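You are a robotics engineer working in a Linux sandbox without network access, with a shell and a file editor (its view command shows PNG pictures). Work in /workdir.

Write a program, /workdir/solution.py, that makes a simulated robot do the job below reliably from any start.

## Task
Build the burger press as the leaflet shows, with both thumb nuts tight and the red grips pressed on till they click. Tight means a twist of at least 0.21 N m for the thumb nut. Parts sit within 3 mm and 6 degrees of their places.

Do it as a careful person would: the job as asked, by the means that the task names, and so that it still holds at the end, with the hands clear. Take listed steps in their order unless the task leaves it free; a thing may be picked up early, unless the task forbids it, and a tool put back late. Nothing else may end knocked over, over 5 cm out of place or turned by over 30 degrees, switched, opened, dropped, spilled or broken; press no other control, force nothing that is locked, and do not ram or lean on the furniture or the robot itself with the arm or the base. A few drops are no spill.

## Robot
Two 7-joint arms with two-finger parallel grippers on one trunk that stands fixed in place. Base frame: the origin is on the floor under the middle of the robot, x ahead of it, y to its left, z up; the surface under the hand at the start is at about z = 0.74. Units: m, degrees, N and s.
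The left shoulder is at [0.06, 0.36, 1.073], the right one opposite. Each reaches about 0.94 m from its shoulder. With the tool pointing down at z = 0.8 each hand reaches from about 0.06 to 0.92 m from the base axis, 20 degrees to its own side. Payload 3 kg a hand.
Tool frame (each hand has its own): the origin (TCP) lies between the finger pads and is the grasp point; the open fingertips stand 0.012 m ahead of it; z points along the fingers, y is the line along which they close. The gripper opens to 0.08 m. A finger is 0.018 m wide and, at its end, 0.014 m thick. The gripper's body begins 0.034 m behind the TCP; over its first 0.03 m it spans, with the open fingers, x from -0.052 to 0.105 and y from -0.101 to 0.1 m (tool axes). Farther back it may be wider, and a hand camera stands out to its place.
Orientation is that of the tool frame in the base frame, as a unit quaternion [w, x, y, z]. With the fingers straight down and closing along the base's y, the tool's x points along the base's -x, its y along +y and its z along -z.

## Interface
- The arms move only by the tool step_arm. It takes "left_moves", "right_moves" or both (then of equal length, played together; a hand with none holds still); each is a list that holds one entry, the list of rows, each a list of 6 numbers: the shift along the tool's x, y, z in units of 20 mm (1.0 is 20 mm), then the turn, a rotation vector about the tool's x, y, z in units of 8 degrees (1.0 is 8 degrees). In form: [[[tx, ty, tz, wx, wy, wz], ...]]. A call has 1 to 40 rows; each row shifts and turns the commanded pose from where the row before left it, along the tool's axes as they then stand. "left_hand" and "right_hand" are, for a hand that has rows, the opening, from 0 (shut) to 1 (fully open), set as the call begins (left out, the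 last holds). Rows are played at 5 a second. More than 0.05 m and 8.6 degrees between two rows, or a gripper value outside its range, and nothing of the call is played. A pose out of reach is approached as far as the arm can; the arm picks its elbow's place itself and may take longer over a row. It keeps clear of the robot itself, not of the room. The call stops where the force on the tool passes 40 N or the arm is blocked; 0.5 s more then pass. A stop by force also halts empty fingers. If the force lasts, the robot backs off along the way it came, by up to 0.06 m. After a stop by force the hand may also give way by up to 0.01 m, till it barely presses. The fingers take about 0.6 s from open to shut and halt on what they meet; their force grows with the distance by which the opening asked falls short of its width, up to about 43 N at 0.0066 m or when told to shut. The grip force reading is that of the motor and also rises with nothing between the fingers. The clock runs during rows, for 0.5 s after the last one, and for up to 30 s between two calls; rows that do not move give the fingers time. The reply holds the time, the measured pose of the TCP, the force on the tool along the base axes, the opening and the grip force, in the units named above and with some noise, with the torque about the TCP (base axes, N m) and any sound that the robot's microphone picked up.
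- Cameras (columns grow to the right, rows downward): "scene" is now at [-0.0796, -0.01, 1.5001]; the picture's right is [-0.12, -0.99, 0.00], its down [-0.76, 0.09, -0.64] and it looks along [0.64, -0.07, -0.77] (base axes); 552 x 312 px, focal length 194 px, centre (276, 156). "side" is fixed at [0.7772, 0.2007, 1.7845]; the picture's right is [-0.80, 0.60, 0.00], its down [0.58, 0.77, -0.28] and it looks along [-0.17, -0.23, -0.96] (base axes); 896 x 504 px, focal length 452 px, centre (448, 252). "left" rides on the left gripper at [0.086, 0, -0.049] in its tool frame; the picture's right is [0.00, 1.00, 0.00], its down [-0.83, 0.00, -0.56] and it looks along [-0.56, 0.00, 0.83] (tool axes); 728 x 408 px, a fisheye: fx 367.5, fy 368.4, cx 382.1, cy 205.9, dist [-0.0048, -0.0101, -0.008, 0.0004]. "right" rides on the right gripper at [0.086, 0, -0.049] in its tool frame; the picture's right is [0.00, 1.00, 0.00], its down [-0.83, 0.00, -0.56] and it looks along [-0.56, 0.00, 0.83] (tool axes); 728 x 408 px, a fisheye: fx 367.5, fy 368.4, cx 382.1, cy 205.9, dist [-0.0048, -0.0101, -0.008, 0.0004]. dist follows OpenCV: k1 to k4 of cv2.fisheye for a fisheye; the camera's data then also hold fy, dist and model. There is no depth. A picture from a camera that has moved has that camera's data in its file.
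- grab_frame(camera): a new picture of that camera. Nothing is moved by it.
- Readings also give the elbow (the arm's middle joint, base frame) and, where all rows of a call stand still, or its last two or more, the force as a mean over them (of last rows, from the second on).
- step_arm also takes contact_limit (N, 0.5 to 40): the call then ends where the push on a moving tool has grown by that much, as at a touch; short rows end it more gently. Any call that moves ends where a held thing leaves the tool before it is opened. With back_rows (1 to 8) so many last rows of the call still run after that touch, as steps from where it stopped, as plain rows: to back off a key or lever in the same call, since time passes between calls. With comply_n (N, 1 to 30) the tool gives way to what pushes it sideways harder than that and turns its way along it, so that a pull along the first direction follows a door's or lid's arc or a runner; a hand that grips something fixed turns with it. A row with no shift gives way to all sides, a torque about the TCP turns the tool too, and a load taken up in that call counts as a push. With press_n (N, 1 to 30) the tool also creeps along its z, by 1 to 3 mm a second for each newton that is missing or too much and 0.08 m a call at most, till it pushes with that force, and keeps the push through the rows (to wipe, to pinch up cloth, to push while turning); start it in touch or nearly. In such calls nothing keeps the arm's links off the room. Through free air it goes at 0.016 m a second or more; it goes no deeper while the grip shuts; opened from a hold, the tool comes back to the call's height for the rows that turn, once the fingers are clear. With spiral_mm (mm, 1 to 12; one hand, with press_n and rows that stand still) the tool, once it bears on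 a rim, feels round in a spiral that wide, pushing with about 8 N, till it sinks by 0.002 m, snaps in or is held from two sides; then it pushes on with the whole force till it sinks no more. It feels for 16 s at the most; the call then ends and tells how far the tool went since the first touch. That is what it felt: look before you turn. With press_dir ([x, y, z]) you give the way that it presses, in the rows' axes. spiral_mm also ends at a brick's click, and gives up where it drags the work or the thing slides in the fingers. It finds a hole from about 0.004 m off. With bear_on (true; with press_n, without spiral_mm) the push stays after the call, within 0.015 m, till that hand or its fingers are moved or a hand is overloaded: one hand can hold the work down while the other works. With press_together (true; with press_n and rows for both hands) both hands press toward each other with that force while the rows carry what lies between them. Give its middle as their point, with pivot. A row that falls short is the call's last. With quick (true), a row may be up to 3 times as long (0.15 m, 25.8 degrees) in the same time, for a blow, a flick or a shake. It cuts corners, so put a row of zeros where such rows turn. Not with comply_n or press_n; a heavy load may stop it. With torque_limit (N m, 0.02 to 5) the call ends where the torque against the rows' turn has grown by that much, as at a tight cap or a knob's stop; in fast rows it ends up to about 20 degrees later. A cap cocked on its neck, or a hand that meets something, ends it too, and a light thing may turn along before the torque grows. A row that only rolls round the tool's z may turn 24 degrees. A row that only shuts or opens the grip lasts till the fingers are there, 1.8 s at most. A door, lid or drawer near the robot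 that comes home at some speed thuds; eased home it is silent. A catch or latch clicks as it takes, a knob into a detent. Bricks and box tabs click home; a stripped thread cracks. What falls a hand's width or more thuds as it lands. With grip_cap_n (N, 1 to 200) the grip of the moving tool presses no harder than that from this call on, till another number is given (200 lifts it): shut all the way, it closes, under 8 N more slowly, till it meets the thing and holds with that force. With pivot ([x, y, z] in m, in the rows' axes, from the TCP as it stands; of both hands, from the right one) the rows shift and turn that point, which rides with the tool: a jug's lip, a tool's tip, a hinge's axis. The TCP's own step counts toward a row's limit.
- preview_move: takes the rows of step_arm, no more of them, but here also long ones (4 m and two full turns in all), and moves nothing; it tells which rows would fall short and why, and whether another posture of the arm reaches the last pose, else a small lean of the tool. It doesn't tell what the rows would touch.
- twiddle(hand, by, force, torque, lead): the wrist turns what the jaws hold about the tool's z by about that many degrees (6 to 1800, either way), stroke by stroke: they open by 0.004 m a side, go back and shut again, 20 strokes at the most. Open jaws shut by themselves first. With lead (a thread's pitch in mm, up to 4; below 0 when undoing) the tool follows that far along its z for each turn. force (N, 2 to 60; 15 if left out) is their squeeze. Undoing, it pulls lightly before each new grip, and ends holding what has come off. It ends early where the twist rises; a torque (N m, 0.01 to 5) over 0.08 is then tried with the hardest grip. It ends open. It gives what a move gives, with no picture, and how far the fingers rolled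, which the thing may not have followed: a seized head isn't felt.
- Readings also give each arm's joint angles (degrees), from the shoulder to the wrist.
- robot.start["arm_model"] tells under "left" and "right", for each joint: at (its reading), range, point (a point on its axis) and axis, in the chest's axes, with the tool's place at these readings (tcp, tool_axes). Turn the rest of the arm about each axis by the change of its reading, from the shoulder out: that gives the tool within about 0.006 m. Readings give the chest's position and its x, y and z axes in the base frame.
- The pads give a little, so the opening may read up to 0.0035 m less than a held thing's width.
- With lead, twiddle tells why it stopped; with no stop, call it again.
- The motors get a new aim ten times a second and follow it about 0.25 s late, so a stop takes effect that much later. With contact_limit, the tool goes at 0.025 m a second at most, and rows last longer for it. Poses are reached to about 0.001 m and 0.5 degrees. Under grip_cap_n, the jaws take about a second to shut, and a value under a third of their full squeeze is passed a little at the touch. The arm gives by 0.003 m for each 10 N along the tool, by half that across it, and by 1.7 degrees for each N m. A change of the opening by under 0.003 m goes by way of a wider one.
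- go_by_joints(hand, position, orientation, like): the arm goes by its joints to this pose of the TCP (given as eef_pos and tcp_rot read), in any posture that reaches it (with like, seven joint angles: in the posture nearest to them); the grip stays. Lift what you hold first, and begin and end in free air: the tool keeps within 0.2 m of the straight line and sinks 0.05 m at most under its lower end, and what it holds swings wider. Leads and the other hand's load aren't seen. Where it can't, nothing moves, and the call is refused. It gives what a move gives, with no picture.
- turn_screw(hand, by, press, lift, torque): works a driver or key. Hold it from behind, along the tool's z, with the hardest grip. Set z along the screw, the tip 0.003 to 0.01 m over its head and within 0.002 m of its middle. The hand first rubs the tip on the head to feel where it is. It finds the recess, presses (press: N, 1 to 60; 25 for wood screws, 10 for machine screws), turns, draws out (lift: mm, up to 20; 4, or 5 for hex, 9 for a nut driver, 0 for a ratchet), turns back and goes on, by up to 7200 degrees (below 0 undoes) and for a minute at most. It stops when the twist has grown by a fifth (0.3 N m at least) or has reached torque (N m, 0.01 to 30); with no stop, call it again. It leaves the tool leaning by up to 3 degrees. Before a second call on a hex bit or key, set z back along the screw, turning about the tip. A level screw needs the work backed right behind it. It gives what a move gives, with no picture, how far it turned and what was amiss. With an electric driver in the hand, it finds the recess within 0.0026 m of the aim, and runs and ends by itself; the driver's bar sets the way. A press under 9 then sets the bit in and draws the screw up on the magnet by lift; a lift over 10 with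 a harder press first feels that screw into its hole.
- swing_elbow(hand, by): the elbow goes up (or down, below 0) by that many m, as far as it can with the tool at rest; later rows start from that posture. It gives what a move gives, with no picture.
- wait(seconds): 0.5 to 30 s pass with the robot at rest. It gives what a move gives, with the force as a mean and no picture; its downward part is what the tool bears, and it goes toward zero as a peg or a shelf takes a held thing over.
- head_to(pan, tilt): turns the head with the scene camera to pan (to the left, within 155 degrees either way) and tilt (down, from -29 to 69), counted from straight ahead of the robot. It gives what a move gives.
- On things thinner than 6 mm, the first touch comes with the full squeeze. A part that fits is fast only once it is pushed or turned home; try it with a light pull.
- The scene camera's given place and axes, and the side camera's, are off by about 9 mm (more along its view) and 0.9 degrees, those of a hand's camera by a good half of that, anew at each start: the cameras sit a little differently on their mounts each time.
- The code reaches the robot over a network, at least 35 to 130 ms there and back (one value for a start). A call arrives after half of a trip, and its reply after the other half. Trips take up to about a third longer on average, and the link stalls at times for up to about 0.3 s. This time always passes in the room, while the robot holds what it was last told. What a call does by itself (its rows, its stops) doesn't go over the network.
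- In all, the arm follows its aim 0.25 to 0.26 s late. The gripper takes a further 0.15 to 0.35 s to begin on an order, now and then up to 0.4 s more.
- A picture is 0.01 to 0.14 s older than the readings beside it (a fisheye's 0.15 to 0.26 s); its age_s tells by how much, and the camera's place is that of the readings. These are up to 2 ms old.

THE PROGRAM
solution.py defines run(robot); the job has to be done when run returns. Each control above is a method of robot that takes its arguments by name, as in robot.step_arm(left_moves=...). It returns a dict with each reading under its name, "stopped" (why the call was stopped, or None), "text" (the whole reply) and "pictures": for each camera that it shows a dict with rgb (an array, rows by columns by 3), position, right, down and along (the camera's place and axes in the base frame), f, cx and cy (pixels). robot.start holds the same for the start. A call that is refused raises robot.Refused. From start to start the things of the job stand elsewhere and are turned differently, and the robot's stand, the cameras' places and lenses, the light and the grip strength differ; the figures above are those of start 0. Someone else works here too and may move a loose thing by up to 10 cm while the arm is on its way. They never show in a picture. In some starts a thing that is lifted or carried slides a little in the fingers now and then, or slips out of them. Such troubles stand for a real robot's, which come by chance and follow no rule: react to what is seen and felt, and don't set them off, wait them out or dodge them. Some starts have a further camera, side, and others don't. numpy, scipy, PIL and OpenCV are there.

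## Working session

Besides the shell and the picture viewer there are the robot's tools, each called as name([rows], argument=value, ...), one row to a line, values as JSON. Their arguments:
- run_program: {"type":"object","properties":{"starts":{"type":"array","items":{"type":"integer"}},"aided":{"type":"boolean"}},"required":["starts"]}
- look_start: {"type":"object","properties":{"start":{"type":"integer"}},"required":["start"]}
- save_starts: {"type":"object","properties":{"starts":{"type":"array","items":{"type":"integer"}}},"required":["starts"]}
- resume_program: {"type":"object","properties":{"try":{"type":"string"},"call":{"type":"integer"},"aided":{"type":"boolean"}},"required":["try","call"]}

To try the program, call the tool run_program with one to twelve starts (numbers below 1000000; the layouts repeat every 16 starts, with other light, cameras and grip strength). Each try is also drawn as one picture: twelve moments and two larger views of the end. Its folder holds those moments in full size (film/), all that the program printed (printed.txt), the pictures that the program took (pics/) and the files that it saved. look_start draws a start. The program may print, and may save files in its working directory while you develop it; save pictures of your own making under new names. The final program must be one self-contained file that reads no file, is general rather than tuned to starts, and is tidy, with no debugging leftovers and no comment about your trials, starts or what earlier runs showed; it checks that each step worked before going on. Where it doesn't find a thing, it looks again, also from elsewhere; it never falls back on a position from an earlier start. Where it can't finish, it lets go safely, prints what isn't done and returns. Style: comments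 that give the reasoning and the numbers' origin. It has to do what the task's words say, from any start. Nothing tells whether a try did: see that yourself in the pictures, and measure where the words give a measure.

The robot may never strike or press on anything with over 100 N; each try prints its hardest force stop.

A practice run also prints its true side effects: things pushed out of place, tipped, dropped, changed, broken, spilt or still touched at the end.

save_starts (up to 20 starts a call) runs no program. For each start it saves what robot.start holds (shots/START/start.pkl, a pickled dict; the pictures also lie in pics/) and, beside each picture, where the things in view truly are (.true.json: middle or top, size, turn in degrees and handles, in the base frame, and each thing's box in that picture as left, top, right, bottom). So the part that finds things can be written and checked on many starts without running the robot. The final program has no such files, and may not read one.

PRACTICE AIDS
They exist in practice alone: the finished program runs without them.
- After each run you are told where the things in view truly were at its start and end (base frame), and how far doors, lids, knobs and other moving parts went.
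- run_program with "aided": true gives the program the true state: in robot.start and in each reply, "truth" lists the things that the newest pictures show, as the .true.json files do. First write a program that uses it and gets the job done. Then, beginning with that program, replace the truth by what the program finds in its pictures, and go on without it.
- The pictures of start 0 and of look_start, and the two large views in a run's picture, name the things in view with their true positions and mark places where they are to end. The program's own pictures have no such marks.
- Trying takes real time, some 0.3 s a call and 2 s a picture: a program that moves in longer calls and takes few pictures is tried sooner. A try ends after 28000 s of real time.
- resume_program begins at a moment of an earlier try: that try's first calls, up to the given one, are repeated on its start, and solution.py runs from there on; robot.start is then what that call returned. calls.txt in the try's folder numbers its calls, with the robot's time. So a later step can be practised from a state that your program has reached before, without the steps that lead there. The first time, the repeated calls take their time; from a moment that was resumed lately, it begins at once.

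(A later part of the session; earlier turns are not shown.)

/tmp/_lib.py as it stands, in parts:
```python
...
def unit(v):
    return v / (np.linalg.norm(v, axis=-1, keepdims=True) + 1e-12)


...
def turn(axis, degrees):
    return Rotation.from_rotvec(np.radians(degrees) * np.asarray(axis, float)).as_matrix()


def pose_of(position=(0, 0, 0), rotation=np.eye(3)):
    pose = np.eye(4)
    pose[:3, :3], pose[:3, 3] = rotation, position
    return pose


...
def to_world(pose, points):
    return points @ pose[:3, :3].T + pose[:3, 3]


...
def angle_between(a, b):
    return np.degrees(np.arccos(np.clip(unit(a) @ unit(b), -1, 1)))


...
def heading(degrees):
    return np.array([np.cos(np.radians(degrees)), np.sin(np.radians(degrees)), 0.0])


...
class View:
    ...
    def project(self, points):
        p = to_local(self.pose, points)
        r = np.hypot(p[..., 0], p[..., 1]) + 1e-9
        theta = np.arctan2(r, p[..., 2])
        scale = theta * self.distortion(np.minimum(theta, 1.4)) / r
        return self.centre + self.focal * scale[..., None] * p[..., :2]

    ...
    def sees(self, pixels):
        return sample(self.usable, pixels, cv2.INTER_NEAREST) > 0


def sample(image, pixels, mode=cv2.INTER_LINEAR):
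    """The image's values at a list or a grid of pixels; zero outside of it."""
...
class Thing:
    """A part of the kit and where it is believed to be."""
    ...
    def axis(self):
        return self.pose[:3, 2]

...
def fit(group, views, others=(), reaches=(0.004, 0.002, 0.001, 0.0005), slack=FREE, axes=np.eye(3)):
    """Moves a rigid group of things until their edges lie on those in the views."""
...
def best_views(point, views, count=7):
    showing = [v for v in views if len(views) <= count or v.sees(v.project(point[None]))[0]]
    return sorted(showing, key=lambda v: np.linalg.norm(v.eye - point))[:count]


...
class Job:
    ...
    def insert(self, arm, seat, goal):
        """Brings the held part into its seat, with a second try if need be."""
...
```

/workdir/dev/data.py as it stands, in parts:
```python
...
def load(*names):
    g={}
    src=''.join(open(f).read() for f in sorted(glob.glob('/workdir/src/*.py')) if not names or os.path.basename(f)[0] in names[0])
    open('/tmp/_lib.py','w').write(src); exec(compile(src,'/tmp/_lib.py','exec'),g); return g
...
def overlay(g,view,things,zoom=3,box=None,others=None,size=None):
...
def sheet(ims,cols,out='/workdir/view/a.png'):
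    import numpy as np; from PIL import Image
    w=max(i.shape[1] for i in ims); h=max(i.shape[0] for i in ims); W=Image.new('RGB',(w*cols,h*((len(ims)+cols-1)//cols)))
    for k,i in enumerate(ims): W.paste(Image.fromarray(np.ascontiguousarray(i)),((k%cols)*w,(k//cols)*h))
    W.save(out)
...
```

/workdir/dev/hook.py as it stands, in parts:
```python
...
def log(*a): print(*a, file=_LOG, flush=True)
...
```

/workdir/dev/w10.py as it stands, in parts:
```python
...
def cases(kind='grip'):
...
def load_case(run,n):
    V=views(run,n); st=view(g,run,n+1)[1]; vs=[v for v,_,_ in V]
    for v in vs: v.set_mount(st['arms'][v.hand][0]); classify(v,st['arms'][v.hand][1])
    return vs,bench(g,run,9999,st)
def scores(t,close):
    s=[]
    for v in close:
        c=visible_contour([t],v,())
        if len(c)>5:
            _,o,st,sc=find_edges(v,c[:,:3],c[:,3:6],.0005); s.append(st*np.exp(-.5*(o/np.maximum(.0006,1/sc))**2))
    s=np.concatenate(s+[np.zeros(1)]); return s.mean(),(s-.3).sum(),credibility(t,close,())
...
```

```bash
cd /workdir; cat src/g_bench.py; cat dev/data.py dev/w9.py | head -80
```

```text
# ---------------------------------------------------------------- the state of the work

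# A part's place: how far along the base, and three heights of its foot above the base's foot:
# where it may first catch on its way down, where it is let go, and where it comes to rest.
Seat = collections.namedtuple("Seat", "kind along mouth let_go rest")
STEPS = [[Seat(kind, along / 1000, *heights) for along in places] for kind, places, *heights in (
    ("disc", PEGS, 0.0233, 0.019, 0.019),
    ("ring", PEGS, 0.0293, 0.019, 0.019),
    ("plunger", PEGS, 0.059, 0.0293, 0.0293),
    ("tube", POSTS, 0.131, 0.035, 0.019),       # any lower, the post would meet the palm
    ("bar", (0,), 0.131, 0.089, 0.089),
    ("nut", POSTS, 0.131, 0.109, 0.101),        # its thread takes 8 mm above the bar
    ("grip", PEGS, 0.1223, 0.111, 0.111))]
PERCH = {"nut": 0.008, "grip": 0.008}   # how far above its rest a part may sit until it is made fast
GOES_ONTO = {"ring": "disc", "plunger": "ring", "grip": "plunger"}
# The hand can't quite turn an upside-down nut onto its rim; let go at this tilt, it topples there.
TOPPLES = {"nut": (104,)}
SEEN = 0.33                     # a thing that is where it is expected scores more than this
AWKWARD, HOPELESS = 7, 100      # costs of plans; an easy one costs 2 to 4
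STEEPEST = 50                   # fitted at a steeper pitch, a part would be out of the camera's sight


class Bench:
    """What is known of the table, the press so far and the loose parts; plans the next move."""

    def __init__(self):
        self.table, self.base, self.loose = None, None, []
        self.built, self.fast = {}, set()       # the part in each filled seat; the seats that are made fast
        self.doubted = []                       # what seemed to be a part until it was looked at closely
        self.handled = set()                    # the kinds of part that have been picked up, and so may have fallen

    @property
    def press(self):
        return [self.base, *self.built.values()] if self.base else []

    @property
    def things(self):
        return self.press + self.loose

    @property
    def clear_height(self):
        tops = [to_world(thing.pose, thing.shape.corners)[:, 2].max() for thing in self.things]
        return max([MAT_Z + SHAPES["base"].height, *tops]) + 0.018

    def missing(self):
        counts = collections.Counter(thing.kind for thing in self.things)
        return {kind: count - counts[kind] for kind, count in KIT.items() if counts[kind] < count}

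    def left_to_do(self, seats):
        return [seat for seat in seats if seat not in (self.fast if seat.kind in PERCH else self.built)]

    def next_step(self):
        """The seats of the leaflet's first step that isn't done; None if the press is built."""
        return next(filter(self.left_to_do, STEPS), None)

    def follow_press(self, views, hiding=(), guesses=()):
        """Fits the press to the views; tells whether it is about where it was, or at one of the guesses.

        A single view tells little of its height and tilt, so these then stay as they are.
        """
        unsure = [part for seat, part in self.built.items() if seat.kind in PERCH and seat not in self.fast]
        rigid = [thing for thing in self.press if thing not in unsure]

        def attempt(guess, reaches=(0.006, 0.004, 0.002, 0.001, 0.0005)):
            group = copies(rigid, guess)
            close, others = best_views(group[0].middle, views), [*unsure, *hiding, *neighbours(group[0], self.loose)]
            fit(group, close, others, reaches, FREE if len(views) > 1 else SLIDING)
            if len(views) > 1:
                settle(group, close, others, self.table)
            return agreement(group, close, others), group[0].pose

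        # Its long edges fit just as well when it is shifted along them, so that is always tried too.
        fits = [attempt(self.base.pose, (0.002, 0.001, 0.0005))]
        fits += [attempt(self.base.pose @ pose_of(shift * X)) for shift in (0, 0.01, -0.01)]
        if max(score for score, _ in fits) < CREDIBLE:
            fits += map(attempt, [*(self.base.pose @ pose_of(shift * Y) for shift in (0.01, -0.01)), *guesses])
        score, pose = max(fits, key=lambda entry: entry[0])
        if score > SEEN:
            for thing, copy in zip(self.press, copies(self.press, pose)):
                thing.pose = copy.pose
        return score > SEEN

    def seated(self, seat, views):
        """The part that the views show sitting properly in a seat; None if they show none."""
        place, perch = self.seat_pose(seat, seat.rest), PERCH.get(seat.kind, 0)
        part = Thing(seat.kind, self.seat_pose(seat, seat.rest + 0.6 * perch))
        close = best_views(part.middle, views)
        others = [other for other in neighbours(part, self.things) if other is not self.built.get(seat)]
        fit([part], close, others, (0.003, 0.002, 0.001, 0.0005), (0.005, 0.005, 0.005, 5, 5, 5))
        x, y, z = to_local(place, part.pose[:3, 3])
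        # The seat itself centres a part.  One that has missed it is tilted, or at least 4 mm too high.
        if (agreement([part], close, others) > SEEN and np.hypot(x, y) < 0.004 and -0.003 < z < perch + 0.003
                and angle_between(part.axis, place[:3, 2]) < 5):
            return Thing(seat.kind, self.seat_pose(seat, seat.rest + np.clip(z, 0, perch)))
        return None

    def doubt(self, part):
        self.loose.remove(part)
        self.doubted.append(part)

    def look_for(self, kind, count, views):
        """Up to count more parts of a kind; doubted ones only if there are no others."""
        found = find(kind, count, views, self.table, self.things, self.doubted)
        if len(found) < count and kind in self.handled:
            found += find_stray(kind, views, self.base, self.things + found)
        if len(found) < count and self.doubted:
            found += find(kind, count - len(found), views, self.table, self.things + found)
        return found

    def take_stock(self, views):
        """Keeps what the views still show where it was, and looks for the rest."""
        if self.base is None:
            self.base = next(iter(find("base", 1, views, self.table, [])), None)
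            if self.base is None:
                return
        elif not self.follow_press(views):
            guesses = [max(base.pose @ SPINS[::18], key=lambda pose: pose[:3, 0] @ self.base.pose[:3, 0])
                       for base, in long_guesses("base", views, self.table, True)]
            self.follow_press(views, guesses=guesses)
        # A part that has slipped may have fallen right into its seat.
        for seat in self.next_step() or ():
            if seat not in self.built and (part := self.seated(seat, views)):
                self.built[seat] = part
        self.loose = [thing for thing in self.loose if still_there(thing, views, self.things, self.table)]
        for long in (True, False):
            for kind, count in self.missing().items():
                if long == (kind == "bar"):
                    self.loose += self.look_for(kind, count, views)
            self.table.map_clutter(views, self.things)
        # A disc, a ring or a part not yet made fast may have been knocked out of its seat.  If it
        # no longer shows there it is only hidden, unless it turns up elsewhere.
        for seat in list(self.built):
            covered = any(GOES_ONTO.get(top.kind) == seat.kind and top.along == seat.along for top in self.built)
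            exposed = seat.kind in ("disc", "ring", *PERCH) and not covered and seat not in self.fast
            if exposed and not self.seated(seat, views):
                for part in find(seat.kind, 1, views, self.table, self.things, self.doubted):
                    del self.built[seat]
                    self.loose.append(part)

    def seat_pose(self, seat, height):
        return self.base.pose @ pose_of((seat.along, 0, height))

    def site(self, thing, holds, plays=PLAYS, rise=0.05, without=None):
        others = [other for other in self.things if other not in (thing, without)]
        approaches = [Approach(width_of(thing.kind) + 2 * play, np.zeros(3)) for play in plays]
        # Closing across the bar, the hand's long side points at whatever stands behind it.
        if thing.kind == "bar" and plays is PLAYS:
            taken, way = footprints(others), unit(thing.pose[:3, 1] * [1, 1, 0]) * -np.sign(thing.pose[0, 1])
            for drag in (0.01, 0.016, 0.021):
                if not (footprints([Thing("bar", moved(thing.pose, way * (drag + 0.002)))]) & taken).any():
                    approaches.append(Approach(width_of("bar") + 2 * (PLAYS[-1] + drag), way * drag))
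        return Site(alike_poses(thing.kind, thing.pose), holds, approaches, Room(self.table, others + [thing], thing.middle), rise)

    def seat_site(self, seat, holds, without=None):
        thing = Thing(seat.kind, self.seat_pose(seat, seat.let_go))
        return self.site(thing, holds, PLAYS[-1:], 0.15 - seat.let_go, without)

    def plan_fitting(self, seats):
        """The part to take next, its seat, and the plan for it; that costs infinity if there is none."""
        kind = seats[0].kind
        holds, costs = holds_of(kind)
        parts = [thing for thing in self.loose if thing.kind == kind]
        # One that has fallen on the press would be in the way of the others.
        stray = next((part for part in parts if over(self.base, to_world(part.pose, part.shape.corners)).any()), None)
        sources = [self.site(part, holds) for part in ([stray] if stray else parts)]
        goals = [self.seat_site(seat, holds, stray) for seat in seats]
        plans = [[plan_carry(source, goal, costs + steepness(holds)) for goal in goals] for source in sources]
        table = np.array([[min(plan.cost, HOPELESS) for plan in row] for row in plans])
        part, seat = min(zip(*linear_sum_assignment(table)), key=lambda pair: table[pair])
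        return stray or parts[part], seats[seat], plans[part][seat]

    def free_spots(self, without, count=8):
        """Roomy places on bare, level ground, near the press and well within reach."""
        ground = grid_at(0)
        taken = (self.table.depth > 0) | footprints([thing for thing in self.things if thing is not without])
        room = ndimage.distance_transform_edt(~taken) * CELL
        level = abs(self.table.off_mat(ground)) > without.shape.height / 2 + without.shape.radius
        far = np.linalg.norm(GRID - (self.base.middle[:2] * [0.5, 0.5] + [0.28, 0]), axis=-1)
        merit = np.where(level & (room > 0.06) & (self.table.off_mat(ground) < 0.1) & (GRID[..., 0] > 0.42),
                         2 * np.minimum(room, 0.13) - far, -np.inf)
        for _ in range(count):
            cell = np.unravel_index(np.argmax(merit), merit.shape)
            if np.isfinite(merit[cell]):
                yield ground[cell]
                merit[np.linalg.norm(GRID - GRID[cell], axis=-1) < 0.08] = -np.inf

    def resting_places(self, part):
        """Where a part could be set down: upright at first, then in each way that it can lie."""
        spots = list(self.free_spots(part))
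        for tilt in sorted((0, *FALLEN[part.kind], *TOPPLES.get(part.kind, ()))):
            yield [self.table.rest(part.kind, spot, turn(Z, angle) @ turn(Y, tilt))
                   for spot in spots[:4 if tilt else None] for angle in range(0, 360 if tilt else 1, 45)]

    def plan_relay(self, part, seat, worth):
        """A plan to set a part down where fitting it costs less than worth; that cost is included.

        If no place allows the fitting yet, a step toward it will do.
        """
        holds, costs = holds_of(part.kind)
        source, goal = self.site(part, holds), self.seat_site(seat, holds, part)
        best = NO_PLAN
        for rank, places in enumerate(self.resting_places(part)):
            for place in places:
                between = self.site(place, holds, without=part)
                plan = plan_carry(source, between, costs)
                if plan.cost < best.cost:
                    later = min(plan_carry(between, goal, costs + steepness(holds)).cost, HOPELESS + 20 * rank)
                    if later < worth:
                        best = cheaper(best, plan._replace(cost=plan.cost + later))
            if best.cost < HOPELESS:
                break
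        return best

    def plan_slide(self, bar, seat, worth):
        """A plan to slide the bar to where fitting it costs less than worth; that cost is included."""
        (holds, costs), (slides, slide_costs) = holds_of("bar"), pinches()
        source, goal = self.site(bar, slides), self.seat_site(seat, holds, bar)
        others = [thing for thing in self.things if thing is not bar]
        blocked = ndimage.binary_dilation(footprints(others) | (self.table.depth > 0), round_kernel(0.009))
        best = NO_PLAN
        for length, angle in itertools.product((0.03, 0.06, 0.1), range(90, 271, 45)):
            way = [Thing("bar", moved(bar.pose, heading(angle) * length * k / 3)) for k in (1, 2, 3)]
            ends = to_world(way[-1].pose, np.array([(0.1, 0, 0), (-0.1, 0, 0)]))
            if (footprints(way) & blocked).any() or (self.table.level(ends) != self.table.level(bar.middle)).any():
                continue
            plan = plan_carry(source, self.site(way[-1], slides, PLAYS[-1:], without=bar), slide_costs)
            later = plan_carry(self.site(way[-1], holds, without=bar), goal, costs + steepness(holds)).cost
            if later < worth:
                best = cheaper(best, plan._replace(cost=plan.cost + later + 10 * length))
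        return best

    def plan_next(self, seats):
        """The part to take next, its seat (None if it is only to be put elsewhere), and the plan."""
        part, seat, direct = self.plan_fitting(seats)
        if direct.cost > AWKWARD:
            plan = (self.plan_slide if part.kind == "bar" else self.plan_relay)(part, seat, direct.cost - 2)
            if plan.cost < 1.5 * direct.cost:
                return part, None, plan
        return part, seat, direct

    def best_pose(self, hand, part, hold, places):
        """The best pose at one of these places for a part that is held like this; None if there is none."""
        sites = [self.site(place, hold[None], PLAYS[-1:], without=part) for place in places]
        return min([site.best(hand, 0) for site in sites], key=lambda best: best[0], default=(0, None))[1]


def cheaper(a, b):
    return a if a.cost <= b.cost else b


def steepness(holds):
    return np.where(-holds[:, 2, 2] > np.cos(np.radians(STEEPEST)), 0, np.inf)


import pickle,glob,json,os,sys,time
import numpy as np
def load(*names):
    g={}
    src=''.join(open(f).read() for f in sorted(glob.glob('/workdir/src/*.py')) if not names or os.path.basename(f)[0] in names[0])
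    open('/tmp/_lib.py','w').write(src); exec(compile(src,'/tmp/_lib.py','exec'),g); return g
def folder(s): return glob.glob(f'/workdir/runs/0[01][09]_start{s}')[0]
def survey(g,s,cal=True):
    import numpy as np
    f=folder(s); V=[]
    m=pickle.load(open(f+'/mount2.pkl','rb')) if cal and os.path.exists(f+'/mount.pkl') else {h:np.zeros(6) for h in('left','right')}
    for i in range(7):
        for h in('left','right'):
            p=pickle.load(open(f'{f}/s{i}_{h}.pkl','rb')); V.append(g['View'](p,p['reading'],h,m[h]))
    return V,json.load(open(f+'/truth.json'))
KIND={'press base':'base','mould disc':'disc','mould ring':'ring','plunger':'plunger','bridge bar':'bar','spacer tube':'tube','palm grip':'grip'}
def from_truth(g,t):
    k=KIND[t['name']]; import numpy as np
    R=g['turn']([0,0,1],t['yaw']); return g['Thing'](k,g['pose_of'](np.array(t['centre'])-R[:,2]*g['SHAPES'][k].height/2,R))
def overlay(g,view,things,zoom=3,box=None,others=None,size=None):
    import cv2,numpy as np
    if box is None:
        u=view.project(np.vstack([g['to_world'](t.pose,t.shape.corners) for t in things])); c=(u.min(0)+u.max(0))/2; r=(u.max(0)-u.min(0)).max()/2*1.25+3; box=(c[0]-r,c[1]-r,2*r,2*r)
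    if size: zoom=size/box[2]
    W,H=int(round(box[2]*zoom)),int(round(box[3]*zoom))
    im=cv2.warpAffine(view.rgb,np.array([[zoom,0,-box[0]*zoom],[0,zoom,-box[1]*zoom]],float),(W,H),flags=cv2.INTER_CUBIC)
    for t in things:
        c=g['visible_contour']([t],view,others or things)
        for p in (view.project(c[:,:3])-box[:2])*zoom: cv2.circle(im,(int(p[0]*16),int(p[1]*16)),14,(255,0,255) if t.kind!='grip' else (0,255,0),-1,cv2.LINE_AA,4)
    return im[::-1,::-1]
def sheet(ims,cols,out='/workdir/view/a.png'):
    import numpy as np; from PIL import Image
    w=max(i.shape[1] for i in ims); h=max(i.shape[0] for i in ims); W=Image.new('RGB',(w*cols,h*((len(ims)+cols-1)//cols)))
    for k,i in enumerate(ims): W.paste(Image.fromarray(np.ascontiguousarray(i)),((k%cols)*w,(k//cols)*h))
    W.save(out)
def old(g,f,h):
    import numpy as np
    M={'left':[.99,1.46,-1.28,-.39,.11,-.28],'right':[2.26,-2.94,1.81,.34,-.05,.58]}[h]; m=np.r_[np.array(M[:3])/1e3,np.radians(M[3:])]
    p=pickle.load(open('/workdir/runs/'+f+'.pkl','rb')); R=np.c_[p['right'],p['down'],p['along']]@g['CAMERA_ON_TOOL'][:3,:3].T
    return lambda w: g['View'](p,{h+'_eef_pos':p['position']-R@[.086,0,-.049],h+'_grip_width':w},h,m)
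def view(g,run,n):
    """(view, state, truth) of a logged look"""
    import cv2
    d,st,tr=pickle.load(open(glob.glob(f'/workdir/runs/{run}')[0]+f'/v{n:03d}.pkl','rb'))
    v=g['View'].__new__(g['View']); d=dict(d); v.rgb=cv2.imdecode(d.pop('png'),1); v.__dict__.update(d)
    import numpy as np
    m=st['arms'][v.hand][0] if st else np.zeros(6); v.set_mount(m)
    if st and st['arms'][v.hand][1] is not None: g['classify'](v,st['arms'][v.hand][1])
    return v,st,tr
def bench(g,run,call=None,st=None):
    fs=sorted(glob.glob(f'/workdir/runs/{run}/state*.pkl')); f=fs[-1] if call is None else [x for x in fs if int(x[-8:-4])<=call][-1]
    s0,tb=pickle.load(open(f,'rb')); st=st or s0; t=g['Table'].__new__(g['Table']); t.__dict__=tb; t.bumps=getattr(t,"bumps",[]); t.edge=getattr(t,'edge',.3); t.depth=t.depth if len(t.depth)==len(g['GRID']) else np.pad(t.depth,((len(g['GRID'])-len(t.depth),0),(0,0)),'edge'); b=g['Bench'](); b.table=t; T=g['Thing']
    seats={(x.kind,x.along):x for step in g['STEPS'] for x in step}
    b.base=T('base',st['base']); b.built={seats[k[:2]]:T(k[0],p) for k,p in st['built'].items()}; b.loose=[T(*x) for x in st['loose']]
    return b
def ready(g,s):
    V,T=survey(g,s,False); m,spots=pickle.load(open(folder(s)+'/cal.pkl','rb'))
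    for v in V: v.set_mount(m[v.hand])
    for h in g['HANDS']:
        w=g['wood_tone']([v for v in V if v.hand==h])
        for v in V:
            if v.hand==h: g['classify'](v,w)
    return V,T,g['Table'](V,spots),m
import sys; sys.path.insert(0,'/workdir/dev')
from data import *
g=load(); globals().update(g); np.set_printoptions(suppress=True,precision=1,linewidth=200)
def surveys(run):
    import re
    return [int(m) for m in re.findall(r'STOCK v(\d+)',open(f'/workdir/runs/{run}/log.txt').read())]
def views(run,n,count=14): return [view(g,run,k) for k in range(n-count+1,n+1)]
if __name__=='__main__':
  ims=[]
  for run,n,xy in (('024_start88',14,(.846,-.494)),('024_start88',203,(.576,0))):
    V=views(run,n); st=view(g,run,n+1)[1]; vs=[v for v,_,_ in V]
    for v in vs: v.set_mount(st['arms'][v.hand][0]); classify(v,st['arms'][v.hand][1])
    t=min([Thing(*x) for x in st['loose']],key=lambda t:np.linalg.norm(t.middle[:2]-xy))
    ims+=[overlay(g,v,[t],size=250) for v in best_views(t.middle,vs)]
  for k in (185,186,204,205,206,242,243):
    v,st,tr=view(g,'024_start88',k); c=[x['centre'] for x in tr if 'grip' in x['name']]; c=min(c,key=lambda c:np.linalg.norm(c-v.tool[:3,3])); u=v.project(np.array([c]))[0]; r=.03*367/np.linalg.norm(v.eye-c)
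    ims.append(overlay(g,v,[],box=(u[0]-r,u[1]-r,2*r,2*r),size=250))
```

```bash
cd /workdir; export OMP_NUM_THREADS=1 OPENBLAS_NUM_THREADS=1
cat > dev/w11.py <<'E'
import sys; sys.path.insert(0,'/workdir/dev')
from w10 import *
part=int(sys.argv[1]); out=[]
for i,(run,n,new) in enumerate(cases()):
    if i%2!=part: continue
    vs,b=load_case(run,n)
    for x in new:
        c=np.array(x['centre']); close=best_views(c,vs); R=[]
        for tilt,k in ((0,1),(45,6),(90,8),(135,6),(180,1)):
            for a in np.arange(k)*360/k:
                r=turn(heading(a),tilt); t=Thing('grip',pose_of(c+[.001,-.001,0]-r[:,2]*.016,r)); fit([t],close,(),(.003,.002,.001,.0005))
                R.append((abs(angle_between(t.axis,Z)-x['tilt'])<8 and np.linalg.norm(t.middle-c)<.0025,t.pose,scores(t,close)))
        out.append((run,n,x,R))
pickle.dump(out,open(f'/tmp/gripfits{part}.pkl','wb'))
E
time (python3 dev/w11.py 0 & python3 dev/w11.py 1; wait); cat src/b_view.py | sed -n 1,123p
```

```text
# ---------------------------------------------------------------- pictures

# A hand camera's pose in its tool frame, from the robot's description: it leans in by 34.2 degrees.
CAMERA_ON_TOOL = pose_of([0.086, 0, -0.049], turn(Y, -34.2) @ turn(Z, 90))


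class View:
    """A picture from a hand's fisheye camera, with the pose that it was taken from."""

    def __init__(self, picture, reading, hand, mount):
        self.hand = hand
        self.rgb = cv2.GaussianBlur(np.asarray(picture["rgb"], np.uint8), (0, 0), 0.7)
        self.focal = np.array([picture["f"], picture["fy"]])
        self.centre = np.array([picture["cx"], picture["cy"]])
        self.dist = picture["dist"]
        u, _, vt = np.linalg.svd(np.column_stack([picture[k] for k in ("right", "down", "along")]))
        # The tool's position is exact in the readings; its axes come with more digits in the picture.
        self.tool = pose_of(reading[hand + "_eef_pos"], u @ vt @ CAMERA_ON_TOOL[:3, :3].T)
        self.opening = reading[hand + "_grip_width"]
        self.set_mount(mount)

    def corrected(self, mount):
        """The camera's pose, given its mount's error (shift and rotation vector, camera axes)."""
        return self.tool @ CAMERA_ON_TOOL @ pose_of(mount[:3], Rotation.from_rotvec(mount[3:]).as_matrix())

    def set_mount(self, mount):
        self.pose = self.corrected(mount)
        self.eye = self.pose[:3, 3]
        # Usable pixels: inside the lens's image circle, and not on the hand's own fingers.
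        self.usable = np.zeros(self.rgb.shape[:2], np.uint8)
        cv2.circle(self.usable, tuple(int(c) for c in self.centre), int(0.96 * self.focal[0]), 1, -1)
        self.usable[:3] = self.usable[-3:] = self.usable[:, :3] = self.usable[:, -3:] = 0
        for side in (1, -1):
            finger = [(x, side * (self.opening / 2 + y), z) for x in (-0.011, 0.0095)
                      for z, thick in ((0.0097, 0.018), (-0.008, 0.021), (-0.034, 0.04))
                      for y in (-0.0005, thick)]
            self.hide(to_world(self.tool, np.array(finger)))

    def hide(self, points, margin=3):
        """Marks the pixels that a convex thing with these corner points covers as unusable."""
        hull = cv2.convexHull(np.round(self.project(points)).astype(np.int32))
        cv2.fillConvexPoly(self.usable, hull, 0)
        cv2.polylines(self.usable, [hull], True, 0, margin)

    def distortion(self, theta):
        k, t = self.dist, theta * theta
        return 1 + t * (k[0] + t * (k[1] + t * (k[2] + t * k[3])))

    def project(self, points):
        p = to_local(self.pose, points)
        r = np.hypot(p[..., 0], p[..., 1]) + 1e-9
        theta = np.arctan2(r, p[..., 2])
        scale = theta * self.distortion(np.minimum(theta, 1.4)) / r
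        return self.centre + self.focal * scale[..., None] * p[..., :2]

    def rays(self, pixels):
        """Unit directions of these pixels, in the camera's axes."""
        p = (pixels - self.centre) / self.focal
        r = np.hypot(p[..., 0], p[..., 1]) + 1e-9
        theta = r
        for _ in range(5):
            theta = r / self.distortion(theta)
        return np.concatenate([p * (np.sin(theta) / r)[..., None], np.cos(theta)[..., None]], -1)

    def sees(self, pixels):
        return sample(self.usable, pixels, cv2.INTER_NEAREST) > 0


def sample(image, pixels, mode=cv2.INTER_LINEAR):
    """The image's values at a list or a grid of pixels; zero outside of it."""
    grid = np.asarray(pixels, np.float32)
    shape = grid.shape[:-1] + image.shape[2:]
    if grid.size == 0:
        return np.zeros(shape, image.dtype)
    return cv2.remap(image, grid.reshape(-1, grid.shape[-2], 2), None, mode).reshape(shape)


def calibrate(views):
    """Each hand camera's mount error, from spots that several pictures show; also these spots.

    The arms' poses are exact, so the error is that which makes the rays of each spot meet.
    """
    sift = cv2.SIFT_create(contrastThreshold=0.006, enable_precise_upscale=True)
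    spots = []
    for view in views:
        mask = cv2.erode(view.usable, np.ones((9, 9), np.uint8))
        keys, looks = sift.detectAndCompute(cv2.cvtColor(view.rgb, cv2.COLOR_RGB2GRAY), mask)
        spots.append((view.rays(np.array([k.pt for k in keys]).reshape(-1, 2)), looks))
    first, second, rays_a, rays_b = [], [], [], []
    for i, j in itertools.combinations(range(len(views)), 2):
        if min(len(spots[i][0]), len(spots[j][0])) < 2:
            continue
        for best, other in cv2.BFMatcher().knnMatch(spots[i][1], spots[j][1], k=2):
            if best.distance < 0.72 * other.distance:
                first.append(i)
                second.append(j)
                rays_a.append(spots[i][0][best.queryIdx])
                rays_b.append(spots[j][0][best.trainIdx])
    first, second, rays_a, rays_b = map(np.array, (first, second, rays_a, rays_b))

    def meet(mounts):
        """For each pair of rays: by how many pixels they miss, and where they come closest."""
        poses = np.array([v.corrected(mounts.reshape(2, 6)[HANDS.index(v.hand)]) for v in views])
        a = np.einsum("nij,nj->ni", poses[first, :3, :3], rays_a)
        b = np.einsum("nij,nj->ni", poses[second, :3, :3], rays_b)
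        between = poses[second, :3, 3] - poses[first, :3, 3]
        na, nb = np.cross(between, a), np.cross(between, b)
        miss = (na * b).sum(1) / np.sqrt((na * na + nb * nb).sum(1)) * views[0].focal[0]
        cos = (a * b).sum(1)
        depth = ((a - cos[:, None] * b) * between).sum(1) / (1 - cos * cos + 1e-9)
        return miss, poses[first, :3, 3] + a * depth[:, None]

    mounts = np.zeros(12)
    spread = np.tile([0.005] * 3 + [0.009] * 3, 2)      # the mounts' stated play: 5 mm, 0.5 degrees
    for gate, scale in ((20, 3.0), (4, 0.7), (1.5, 0.3)):
        miss, place = meet(mounts)
        good = (abs(miss) < gate) & (abs(place[:, 2] - 0.83) < 0.13)
        mounts = least_squares(lambda m: np.r_[meet(m)[0][good], 0.3 * m / spread], mounts,
                               loss="soft_l1", f_scale=scale, x_scale=spread, max_nfev=12).x
    miss, place = meet(mounts)
    return dict(zip(HANDS, mounts.reshape(2, 6))), place[abs(miss) < 1]


real	0m38.930s
user	1m15.314s
sys	0m1.049s
```

```bash
cd /workdir; export OMP_NUM_THREADS=1 OPENBLAS_NUM_THREADS=1
cat > dev/w12.py <<'E'
import sys; sys.path.insert(0,'/workdir/dev')
from w10 import *
ring=np.array([heading(a) for a in range(0,360,30)])
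def socket(t,views):
    out=[]
    for v in views:
        facing=-t.axis@unit(v.eye-t.pose[:3,3])
        px=v.project(to_world(t.pose,np.stack([ring*.003,ring*.0095])))
        if facing>.3 and v.sees(px).all():
            i,o=np.median(sample(v.rgb,px)[...,0],1); out.append(np.log((o+10.)/(i+10.)))
    return out
last=None
if __name__=='__main__':
  part=int(sys.argv[1])
  for run,n,x,R in pickle.load(open(f'/tmp/gripfits{part}.pkl','rb')):
    if last!=(run,n): vs,b=load_case(run,n); last=(run,n)
    close=best_views(np.array(x['centre']),vs)
    rows=[]
    for ok,pose,sc in R:
        t=Thing('grip',pose); s=socket(t,close); rows.append((ok,sc[2],angle_between(t.axis,Z),len(s),np.mean(s) if s else 0))
    rows=np.array(rows); T=rows[rows[:,0]>0]; F=rows[rows[:,0]==0]
    f=lambda r:'%.2f %3.0f n%d %5.2f'%tuple(r[1:])
    print(run[-2:],n,'tilt %3.0f'%x['tilt'],'T',f(T[T[:,1].argmax()]) if len(T) else '-','| F',f(F[F[:,1].argmax()]) if len(F) else '-','| Fcue',f(F[F[:,4].argmax()]) if len(F) else '-')
E
(python3 dev/w12.py 0 > /tmp/o0 & python3 dev/w12.py 1 > /tmp/o1; wait); cat /tmp/o0 /tmp/o1 | sort -k4 -n
```

```text
64 14 tilt   0 T 0.85   5 n0  0.00 | F 0.82  11 n0  0.00 | Fcue 0.57  47 n0  0.00
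66 14 tilt   0 T 0.80   1 n0  0.00 | F 0.77  11 n0  0.00 | Fcue 0.46  81 n2  0.16
68 14 tilt   0 T 0.80   0 n0  0.00 | F 0.74  10 n0  0.00 | Fcue 0.45 137 n2  0.08
69 14 tilt   0 T 0.85   1 n0  0.00 | F 0.82   8 n0  0.00 | Fcue 0.61  38 n0  0.00
70 14 tilt   0 T 0.78   1 n0  0.00 | F 0.72  13 n0  0.00 | Fcue 0.45  78 n2  0.18
71 14 tilt   0 T 0.86   1 n0  0.00 | F 0.82  11 n0  0.00 | Fcue 0.51  79 n1  0.08
72 14 tilt   0 T 0.81   0 n0  0.00 | F 0.77  18 n0  0.00 | Fcue 0.52  43 n1  0.08
73 14 tilt   0 T 0.88   0 n0  0.00 | F 0.80  10 n0  0.00 | Fcue 0.49  69 n2  0.16
74 14 tilt   0 T 0.87   1 n0  0.00 | F 0.79  15 n0  0.00 | Fcue 0.74  24 n0  0.00
75 14 tilt   0 T 0.80   1 n0  0.00 | F 0.77   8 n0  0.00 | Fcue 0.49  77 n1  0.19
76 14 tilt   0 T 0.82   0 n0  0.00 | F 0.78  16 n0  0.00 | Fcue 0.48  85 n2  0.16
77 14 tilt   0 T 0.89   1 n0  0.00 | F 0.84  11 n0  0.00 | Fcue 0.76  26 n0  0.00
78 14 tilt   0 T 0.76   1 n0  0.00 | F 0.73   9 n0  0.00 | Fcue 0.44  84 n1  0.19
79 14 tilt   0 T 0.87   1 n0  0.00 | F 0.82  13 n0  0.00 | Fcue 0.78  21 n0  0.00
80 14 tilt   0 T 0.85   1 n0  0.00 | F 0.80  13 n0  0.00 | Fcue 0.63  41 n0  0.00
82 14 tilt   0 T 0.82   1 n0  0.00 | F 0.78  10 n0  0.00 | Fcue 0.45  79 n2  0.12
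88 14 tilt   0 T 0.81   0 n0  0.00 | F 0.75  21 n0  0.00 | Fcue 0.53  40 n1  0.04
89 14 tilt   0 T 0.86   1 n0  0.00 | F 0.75  16 n0  0.00 | Fcue 0.51  68 n2  0.14
90 14 tilt   0 T 0.87   1 n0  0.00 | F 0.83   9 n0  0.00 | Fcue 0.67  38 n0  0.00
91 14 tilt   0 T 0.81   1 n0  0.00 | F 0.78   9 n0  0.00 | Fcue 0.47  80 n1  0.22
92 14 tilt   0 T 0.83   1 n0  0.00 | F 0.80  13 n0  0.00 | Fcue 0.49  88 n2  0.26
93 14 tilt   0 T 0.86   1 n0  0.00 | F 0.82   8 n0  0.00 | Fcue 0.64  38 n0  0.00
94 14 tilt   0 T 0.76   1 n0  0.00 | F 0.74  11 n0  0.00 | Fcue 0.41  81 n3  0.14
95 14 tilt   0 T 0.89   1 n0  0.00 | F 0.82  13 n0  0.00 | Fcue 0.80  20 n0  0.00
96 14 tilt   0 T 0.84   2 n0  0.00 | F 0.80  14 n0  0.00 | Fcue 0.58  44 n0  0.00
98 14 tilt   0 T 0.81   1 n0  0.00 | F 0.68  35 n0  0.00 | Fcue 0.45  80 n1  0.15
67 14 tilt  72 T 0.61  72 n0  0.00 | F 0.51  41 n0  0.00 | Fcue 0.45  54 n1  0.10
83 14 tilt  72 T 0.61  74 n0  0.00 | F 0.58  63 n0  0.00 | Fcue 0.38 137 n7  0.07
65 14 tilt  73 T 0.64  71 n0  0.00 | F 0.50   7 n0  0.00 | Fcue 0.35 135 n1  0.21
81 14 tilt  73 T 0.69  72 n0  0.00 | F 0.53  32 n0  0.00 | Fcue 0.46  92 n3  0.12
89 245 tilt  73 T 0.62  72 n0  0.00 | F 0.51   7 n0  0.00 | Fcue 0.43  92 n1  0.19
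91 286 tilt  73 T 0.66  70 n0  0.00 | F 0.57  25 n0  0.00 | Fcue 0.37  99 n2  0.19
91 408 tilt  73 T 0.80  73 n0  0.00 | F 0.60  39 n0  0.00 | Fcue 0.45  91 n3  0.27
66 174 tilt  77 T 0.62  74 n0  0.00 | F 0.69  38 n0  0.00 | Fcue 0.56  87 n1  0.32
72 14 tilt 139 T 0.58 139 n3 -0.03 | F 0.72  40 n0  0.00 | Fcue 0.48 126 n1  0.16
88 14 tilt 139 T 0.57 139 n4  0.08 | F 0.72  42 n0  0.00 | Fcue 0.60 141 n3  0.56
88 203 tilt 180 T 0.75 180 n7  1.07 | F 0.76   4 n0  0.00 | Fcue 0.76   4 n0  0.00
88 222 tilt 180 T 0.75 179 n7  1.05 | F 0.78   3 n0  0.00 | Fcue 0.78   3 n0  0.00
88 260 tilt 180 T 0.73 179 n7  1.12 | F 0.74   2 n0  0.00 | Fcue 0.74   2 n0  0.00
88 298 tilt 180 T 0.74 179 n7  1.01 | F 0.78   4 n0  0.00 | Fcue 0.78   4 n0  0.00
88 317 tilt 180 T 0.72 180 n7  1.07 | F 0.72   0 n0  0.00 | Fcue 0.72   0 n0  0.00
88 335 tilt 180 T 0.68 179 n7  0.89 | F 0.65  31 n0  0.00 | Fcue 0.53 143 n6  0.05
89 199 tilt 180 T 0.64 179 n6  1.05 | F 0.64   7 n0  0.00 | Fcue 0.50  80 n1  0.23
89 229 tilt 180 T 0.62 180 n7  0.92 | F 0.63  29 n0  0.00 | Fcue 0.48  87 n1  0.07
91 150 tilt 180 T 0.53 179 n4  0.64 | F 0.52  35 n0  0.00 | Fcue 0.40  83 n1  0.19
91 172 tilt 180 T 0.74 178 n3  0.88 | F 0.71  42 n0  0.00 | Fcue 0.53  46 n1  0.03
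91 192 tilt 180 T 0.63 179 n6  0.95 | F 0.59  36 n0  0.00 | Fcue 0.51  81 n2  0.04
91 227 tilt 180 T 0.62 179 n6  0.93 | F 0.61   8 n0  0.00 | Fcue 0.50  83 n1  0.06
91 245 tilt 180 T 0.66 180 n7  1.00 | F 0.61  37 n0  0.00 | Fcue 0.47  80 n1  0.32
91 268 tilt 180 T 0.62 179 n7  0.83 | F 0.60   7 n0  0.00 | Fcue 0.47 144 n6  0.05
91 268 tilt 180 T 0.74 179 n7  1.08 | F 0.78   4 n0  0.00 | Fcue 0.78   4 n0  0.00
91 312 tilt 180 T 0.75 180 n7  1.14 | F 0.77   2 n0  0.00 | Fcue 0.77   2 n0  0.00
91 331 tilt 180 T 0.74 178 n6  1.13 | F 0.75   2 n0  0.00 | Fcue 0.55 140 n6  0.03
91 370 tilt 180 T 0.75 180 n5  0.89 | F 0.74  29 n0  0.00 | Fcue 0.73   9 n0  0.00
```

```bash
cd /workdir; export OMP_NUM_THREADS=1 OPENBLAS_NUM_THREADS=1
cat > dev/w13.py <<'E'
import sys; sys.path.insert(0,'/workdir/dev')
from w12 import *
ims=[]
for part in (0,1):
  for run,n,x,R in pickle.load(open(f'/tmp/gripfits{part}.pkl','rb')):
    if abs(x['tilt']-139)>3: continue
    vs,b=load_case(run,n); c=np.array(x['centre']); close=best_views(c,vs); print(x)
    L=[]
    for a in range(0,360,20):
        r=turn(heading(a),139); t=Thing('grip',pose_of(c-r[:,2]*.016,r)); fit([t],close,(),(.003,.002,.001,.0005)); s=socket(t,close)
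        L.append((np.mean(s) if s else 0,t)); print(a,t.axis*100,(t.middle-c)*1000,'%.2f %.0f %.2f'%scores(t,close),np.round(np.array(s)*10))
    t=max(L,key=lambda e:e[0])[1]
    ims+=[overlay(g,v,[t],size=220) for v in close]+[overlay(g,v,[t],size=220) if 0 else overlay(g,v,[],size=220,box=(*(v.project(c[None])[0]-28),56,56)) for v in close]
sheet(ims,7)
E
python3 dev/w13.py
```

```text
{'name': 'palm grip', 'centre': [0.844, -0.495, 0.76], 'size': [0.036, 0.036, 0.032], 'yaw': 83.0, 'tilt': 139, 'foot_top_z': [0.734, 0.785]}
0 [  6.1 -62.8 -77.6] [ 1.1  1.5 -1.7] 0.40 26 0.53 [-1. -2.]
20 [ 30.7 -49.7 -81.2] [0.5 1.7 0.7] 0.42 31 0.55 [-1. -4.]
40 [ 51.1 -32.9 -79.4] [ 0.1  1.  -0.2] 0.43 34 0.55 [-1. -1.]
60 [ 56.2 -32.2 -76.2] [-0.   1.  -0.3] 0.44 36 0.57 [-0.  0. -1.]
80 [ 64.4   0.4 -76.5] [-0.3 -0.5 -0.4] 0.56 75 0.64 [8. 8. 6.]
100 [ 64.5   0.4 -76.5] [-0.4 -0.4 -0.4] 0.55 73 0.65 [8. 8. 6.]
120 [ 52.   29.6 -80.1] [ 1.2 -1.4 -1.8] 0.42 35 0.57 [-2. -1.  4.]
140 [ 40.   38.6 -83.2] [-0.2 -2.   1.6] 0.40 26 0.55 [-3. -2.  0.]
160 [ 30.4  53.2 -79. ] [ 1.  -2.3 -0.4] 0.41 30 0.56 [-1. -2.]
180 [  3.7  56.8 -82.2] [ 1.5 -2.3  0.5] 0.38 21 0.51 [-0. -1.]
200 [ -9.9  48.  -87.2] [-0.2 -2.3  1.7] 0.37 17 0.51 [ 0. -1.]
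220 [-32.1  46.4 -82.6] [ 0.6 -2.3 -1.5] 0.33 8 0.49 [-1. -2.]
240 [-42.8  35.7 -83. ] [ 0.7 -1.8 -0.3] 0.33 7 0.49 [-1. -2.]
260 [-47.5   9.5 -87.5] [ 0.7 -0.6  0.5] 0.31 2 0.48 [-2. -2.]
280 [-47.6  -2.3 -87.9] [ 0.9 -0.3  0.1] 0.31 4 0.48 [-4. -1.]
300 [-44.8 -44.9 -77.3] [ 1.1  0.2 -2. ] 0.33 7 0.49 [-4.]
320 [-40.5 -55.5 -72.7] [ 1.   1.1 -3.2] 0.34 11 0.48 [-3.]
340 [ -6.7 -51.  -85.7] [-0.4  0.8  0.2] 0.39 23 0.55 [ 0. -3.]
{'name': 'palm grip', 'centre': [0.844, -0.495, 0.76], 'size': [0.036, 0.036, 0.032], 'yaw': 83.0, 'tilt': 139, 'foot_top_z': [0.734, 0.785]}
0 [  7.2 -57.2 -81.7] [-0.4  1.4  1.8] 0.37 25 0.53 [-1. -2.  0.]
20 [ 28.7 -50.3 -81.6] [-0.1  1.8  2.2] 0.40 32 0.55 [-1. -4. -1.]
40 [ 50.  -38.  -77.8] [0.6 1.5 0.2] 0.40 35 0.55 [-2. -2. -1.]
60 [ 51.8 -32.7 -79. ] [0.4 1.4 0.3] 0.39 32 0.53 [-1. -1. -2.]
80 [ 65.2  -0.5 -75.8] [0.2 0.1 0.1] 0.55 89 0.64 [8. 8. 7.]
100 [ 64.9  -0.5 -76.1] [0.1 0.1 0.1] 0.54 88 0.65 [8. 9. 7.]
120 [ 55.8  31.8 -76.6] [ 1.7 -1.  -1.2] 0.41 39 0.57 [-3. -2.  3.  4.]
140 [ 43.   44.9 -78.3] [-0.1 -1.9  1.5] 0.39 30 0.55 [-3. -4. -2.]
160 [ 30.8  56.4 -76.6] [ 1.4 -2.  -0.2] 0.37 25 0.53 [-0. -3. -2.]
180 [  7.   62.9 -77.4] [ 2.  -2.  -0.2] 0.37 22 0.51 [-0. -2. -0.]
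200 [-11.7  48.2 -86.8] [ 1.1 -1.6 -1. ] 0.35 17 0.51 [-0. -2.]
220 [-44.1  45.4 -77.4] [ 1.6 -1.4 -3.3] 0.33 10 0.48 [-2. -1.]
240 [-45.9  37.4 -80.6] [ 1.9 -1.6 -3.2] 0.33 10 0.48 [-2. -1.]
260 [-49.5  11.3 -86.1] [ 1.5 -0.3 -0.6] 0.31 2 0.47 [-3. -1.]
280 [-47.9  -1.1 -87.8] [1.2 0.  0.2] 0.33 9 0.49 [-3. -1.]
300 [-46.3 -37.1 -80.5] [ 0.8 -0.3  0.7] 0.33 9 0.50 [-4.  0.]
320 [-11.3 -43.9 -89.1] [0.3 0.8 1.8] 0.39 29 0.54 [ 1. -2.  0.]
340 [ -1.5 -49.9 -86.7] [0.  1.3 2.2] 0.39 29 0.53 [-1. -2.  0.]
```

View /workdir/view/a.png

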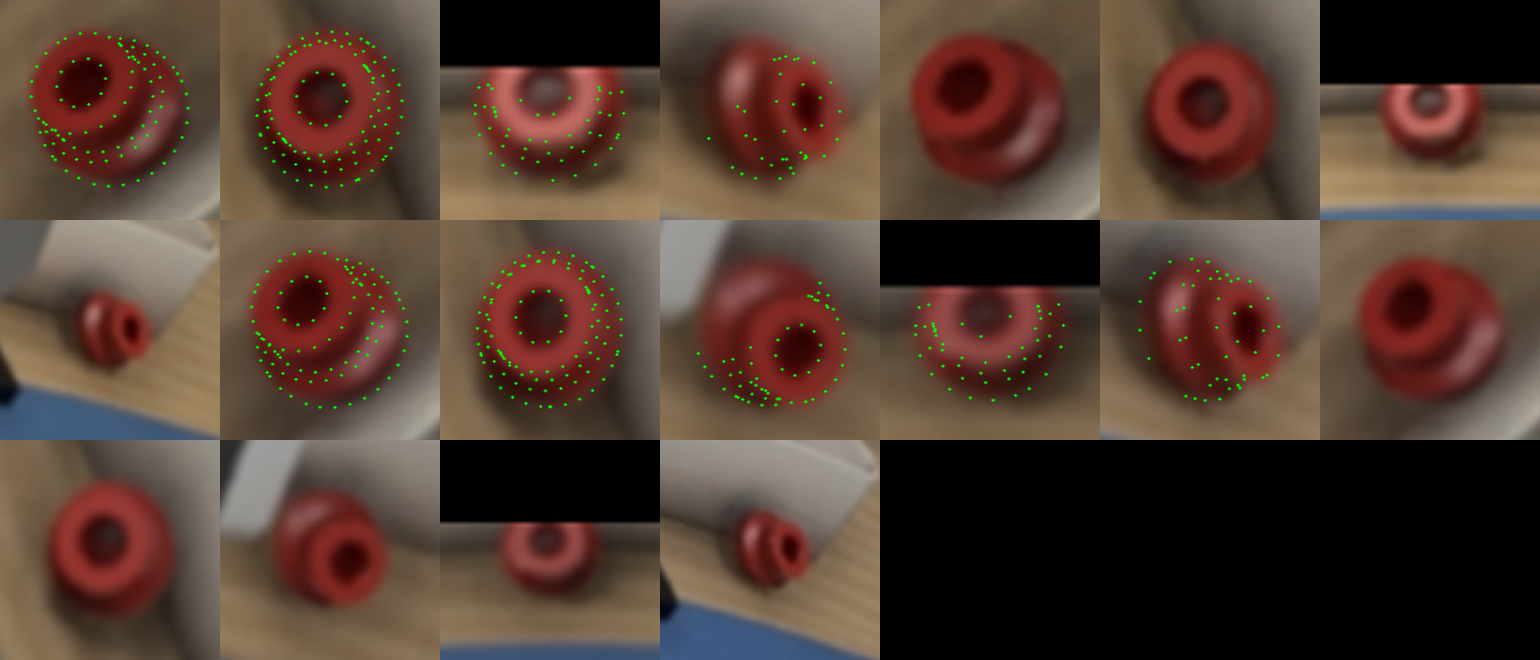

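```bash
cd /workdir; cat dev/w6.py; sed -n 1,75p src/f_plan.py; cat dev/ed.py; sed -n '/^def find_stray/,$p' src/e_stray.py
```

```text
import sys; sys.path.insert(0,'/workdir/dev')
from w5 import *
# chains of relays for fallen parts in free space
b,V,T=scene(75); built=dict(b.built); keep=[t for t in b.loose if t.kind!='nut']
for kind,tilt in [(a.split(':')[0],float(a.split(':')[1])) for a in sys.argv[1:]]:
    step=[st for st in STEPS if st[0].kind==kind][0]
    b.built={s:t for s,t in built.items() if [x[0].kind for x in STEPS].index(s.kind)<STEPS.index(step)}
    b.loose=[t for t in keep if t.kind!=kind]+[b.table.rest(kind,np.array([.62,.12,0]),turn(Z,50)@turn(Y,tilt))]
    print(kind,tilt)
    for k in range(4):
        t0=time.time(); part,seat,p=b.plan_next(step[:1]); show(part,seat,p); print(f'       {time.time()-t0:.0f}s')
        if seat or p.hand is None: break
        part.pose=p.goal
# ---------------------------------------------------------------- reach and room

SHOULDER = {"left": np.array([0.06, 0.36, 1.073]), "right": np.array([0.06, -0.36, 1.073])}
DOWN = turn(Y, 180)             # fingers straight down, closing along y
SPINS = np.array([pose_of(rotation=turn(Z, angle)) for angle in range(0, 360, 10)])
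GAP = 0.003                     # the least that the hand keeps from anything
PLAYS = (0.01, 0.006, 0.004)    # between an open finger and the part, the more the better


def posture(hand, tools):
    """How an arm stands, elbow up, with its tool at these poses; the sizes are the arm model's.

    Gives the wrist's centre, the axis that the wrist bends about, and the last three joints.
    """
    x, y, z, position = np.moveaxis(tools[..., :3, :], -1, 0)
    flange = position - 0.207 * z
    forearm = unit(flange - SHOULDER[hand])
    level = unit(np.cross(Z, forearm))
    for _ in range(6):
        # With its wrist nearly straight, the arm swings the elbow rather than rolls the forearm.
        out = unit(forearm - z * dot(forearm, z) + 0.6 * np.cross(z, level) * dot(forearm, z) ** 4)
        wrist = flange - 0.088 * out
        span = np.linalg.norm(wrist - SHOULDER[hand], axis=-1, keepdims=True)
        along = (wrist - SHOULDER[hand]) / span
        dip = np.arccos(np.clip((0.3928 ** 2 + span ** 2 - 0.3266 ** 2) / (0.7856 * span), -1, 1)) + 0.211
        forearm = along * np.cos(dip) + np.cross(unit(np.cross(Z, along)), along) * np.sin(dip)
    hinge, mirror = np.cross(out, z), -1 if hand == "left" else 1
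    fifth, sixth, seventh = np.degrees([np.arccos(np.clip(dot(hinge, level), -1, 1)),
                                        np.arctan2(dot(forearm, out), dot(forearm, z)),
                                        np.arctan2(mirror * dot(out, y), -dot(out, x))])[..., 0]
    return wrist, hinge, fifth, sixth, (seventh + 225) % 360 - 180      # counted from mid-range, -45


def strain(hand, tools):
    """What these tool poses cost an arm; infinite beyond its reach or near its joints' ends."""
    wrist, _, fifth, sixth, seventh = posture(hand, tools)
    span = np.linalg.norm(wrist - SHOULDER[hand], axis=-1)      # 0.719 with the arm stretched
    tilt = np.degrees(np.arccos(np.clip(-tools[..., 2, 2], -1, 1)))
    cost = ((tilt / 30) ** 2 + span + (np.maximum(span - 0.68, 0) / 0.025) ** 2 + (fifth / 80) ** 4
            + (np.maximum(25 - sixth, 0) / 25) ** 2 + (seventh / 115) ** 4)
    possible = (span < 0.715) & (fifth < 110) & (sixth > -20) & (abs(seventh) < 135)
    return np.where(possible, cost, np.inf)


def hand_boxes(opening):
    """The low and the high corners of boxes round one half of the hand (y > 0), in the tool frame."""
    pad = opening / 2
    boxes = np.array([(-0.008, pad, -0.008, 0.008, pad + 0.016, 0.01),          # fingertip
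                      (-0.011, pad, -0.02, 0.011, pad + 0.022, -0.008),         # finger
                      (-0.011, pad, -0.034, 0.011, pad + 0.028, -0.02),
                      (-0.021, 0, -0.11, 0.021, 0.101, -0.034),                 # body
                      (-0.027, 0, -0.11, 0.027, 0.065, -0.058),                 # which swells toward
                      (-0.031, 0, -0.11, 0.031, 0.03, -0.078),                  # its flange
                      (-0.053, 0, -0.11, -0.021, 0.018, -0.046),                # box on its back
                      (0.021, 0, -0.11, 0.07, 0.016, -0.064),                   # camera's stalk
                      (0.067, 0, -0.12, 0.116, 0.022, -0.041),                  # camera
                      (-0.046, 0, -0.2, 0.046, 0.101, -0.108)])                 # last link
    return boxes[:, :3], boxes[:, 3:]


def hand_corners(opening):
    half = np.array([list(itertools.product(*np.transpose(box))) for box in zip(*hand_boxes(opening))])
    return np.concatenate([half, half * [1, -1, 1]], 1)


def closeness(gaps):
    """What it costs to pass things by these gaps; from 12 mm on, nothing."""
    return np.where(gaps < GAP, np.inf, 2 * np.maximum(1 - gaps / 0.012, 0) ** 2)


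class Room:
    """What a hand may run into near one point.

    All things stand on the table, so a hand that has room at a pose also has room above it.
    """
def sub(p,a,b,n=1):
    p='/workdir/'+p; s=open(p).read(); assert s.count(a)>=1,(p,a); open(p,'w').write(s.replace(a,b) if n==0 else s.replace(a,b,n))
def between(p,a,b,new):
    p='/workdir/'+p; s=open(p).read(); i=s.index(a); j=s.index(b,i) if b else len(s); open(p,'w').write(s[:i]+new+s[j:])
def find_stray(kind, views, base, known):
    """A part of this kind that has come to rest on or against the press, in a list; or an empty list."""
    scored = []
    for thing in bar_strays(views, base) if kind == "bar" else itertools.islice(round_strays(kind, views, base, known), 10):
        close, others = best_views(thing.middle, views), neighbours(thing, known)
        fit([thing], close, others, (0.003, 0.002, 0.001, 0.0005))
        corners = to_world(thing.pose, thing.shape.corners)
        sunk = (abs(to_local(base.pose, corners)) < base.shape.block - 0.004).all(1) | (corners[:, 2] < TABLE_Z - 0.004)
        if not sunk.any() and all(np.linalg.norm(other.middle - thing.middle) > 0.005 for other in others if other.kind == kind):
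            scored.append((agreement([thing], close, others), thing))
    return most_credible(scored, 0.44)[:1]      # partly hidden, a true fit scores 0.53 or more; a false one 0.35
```

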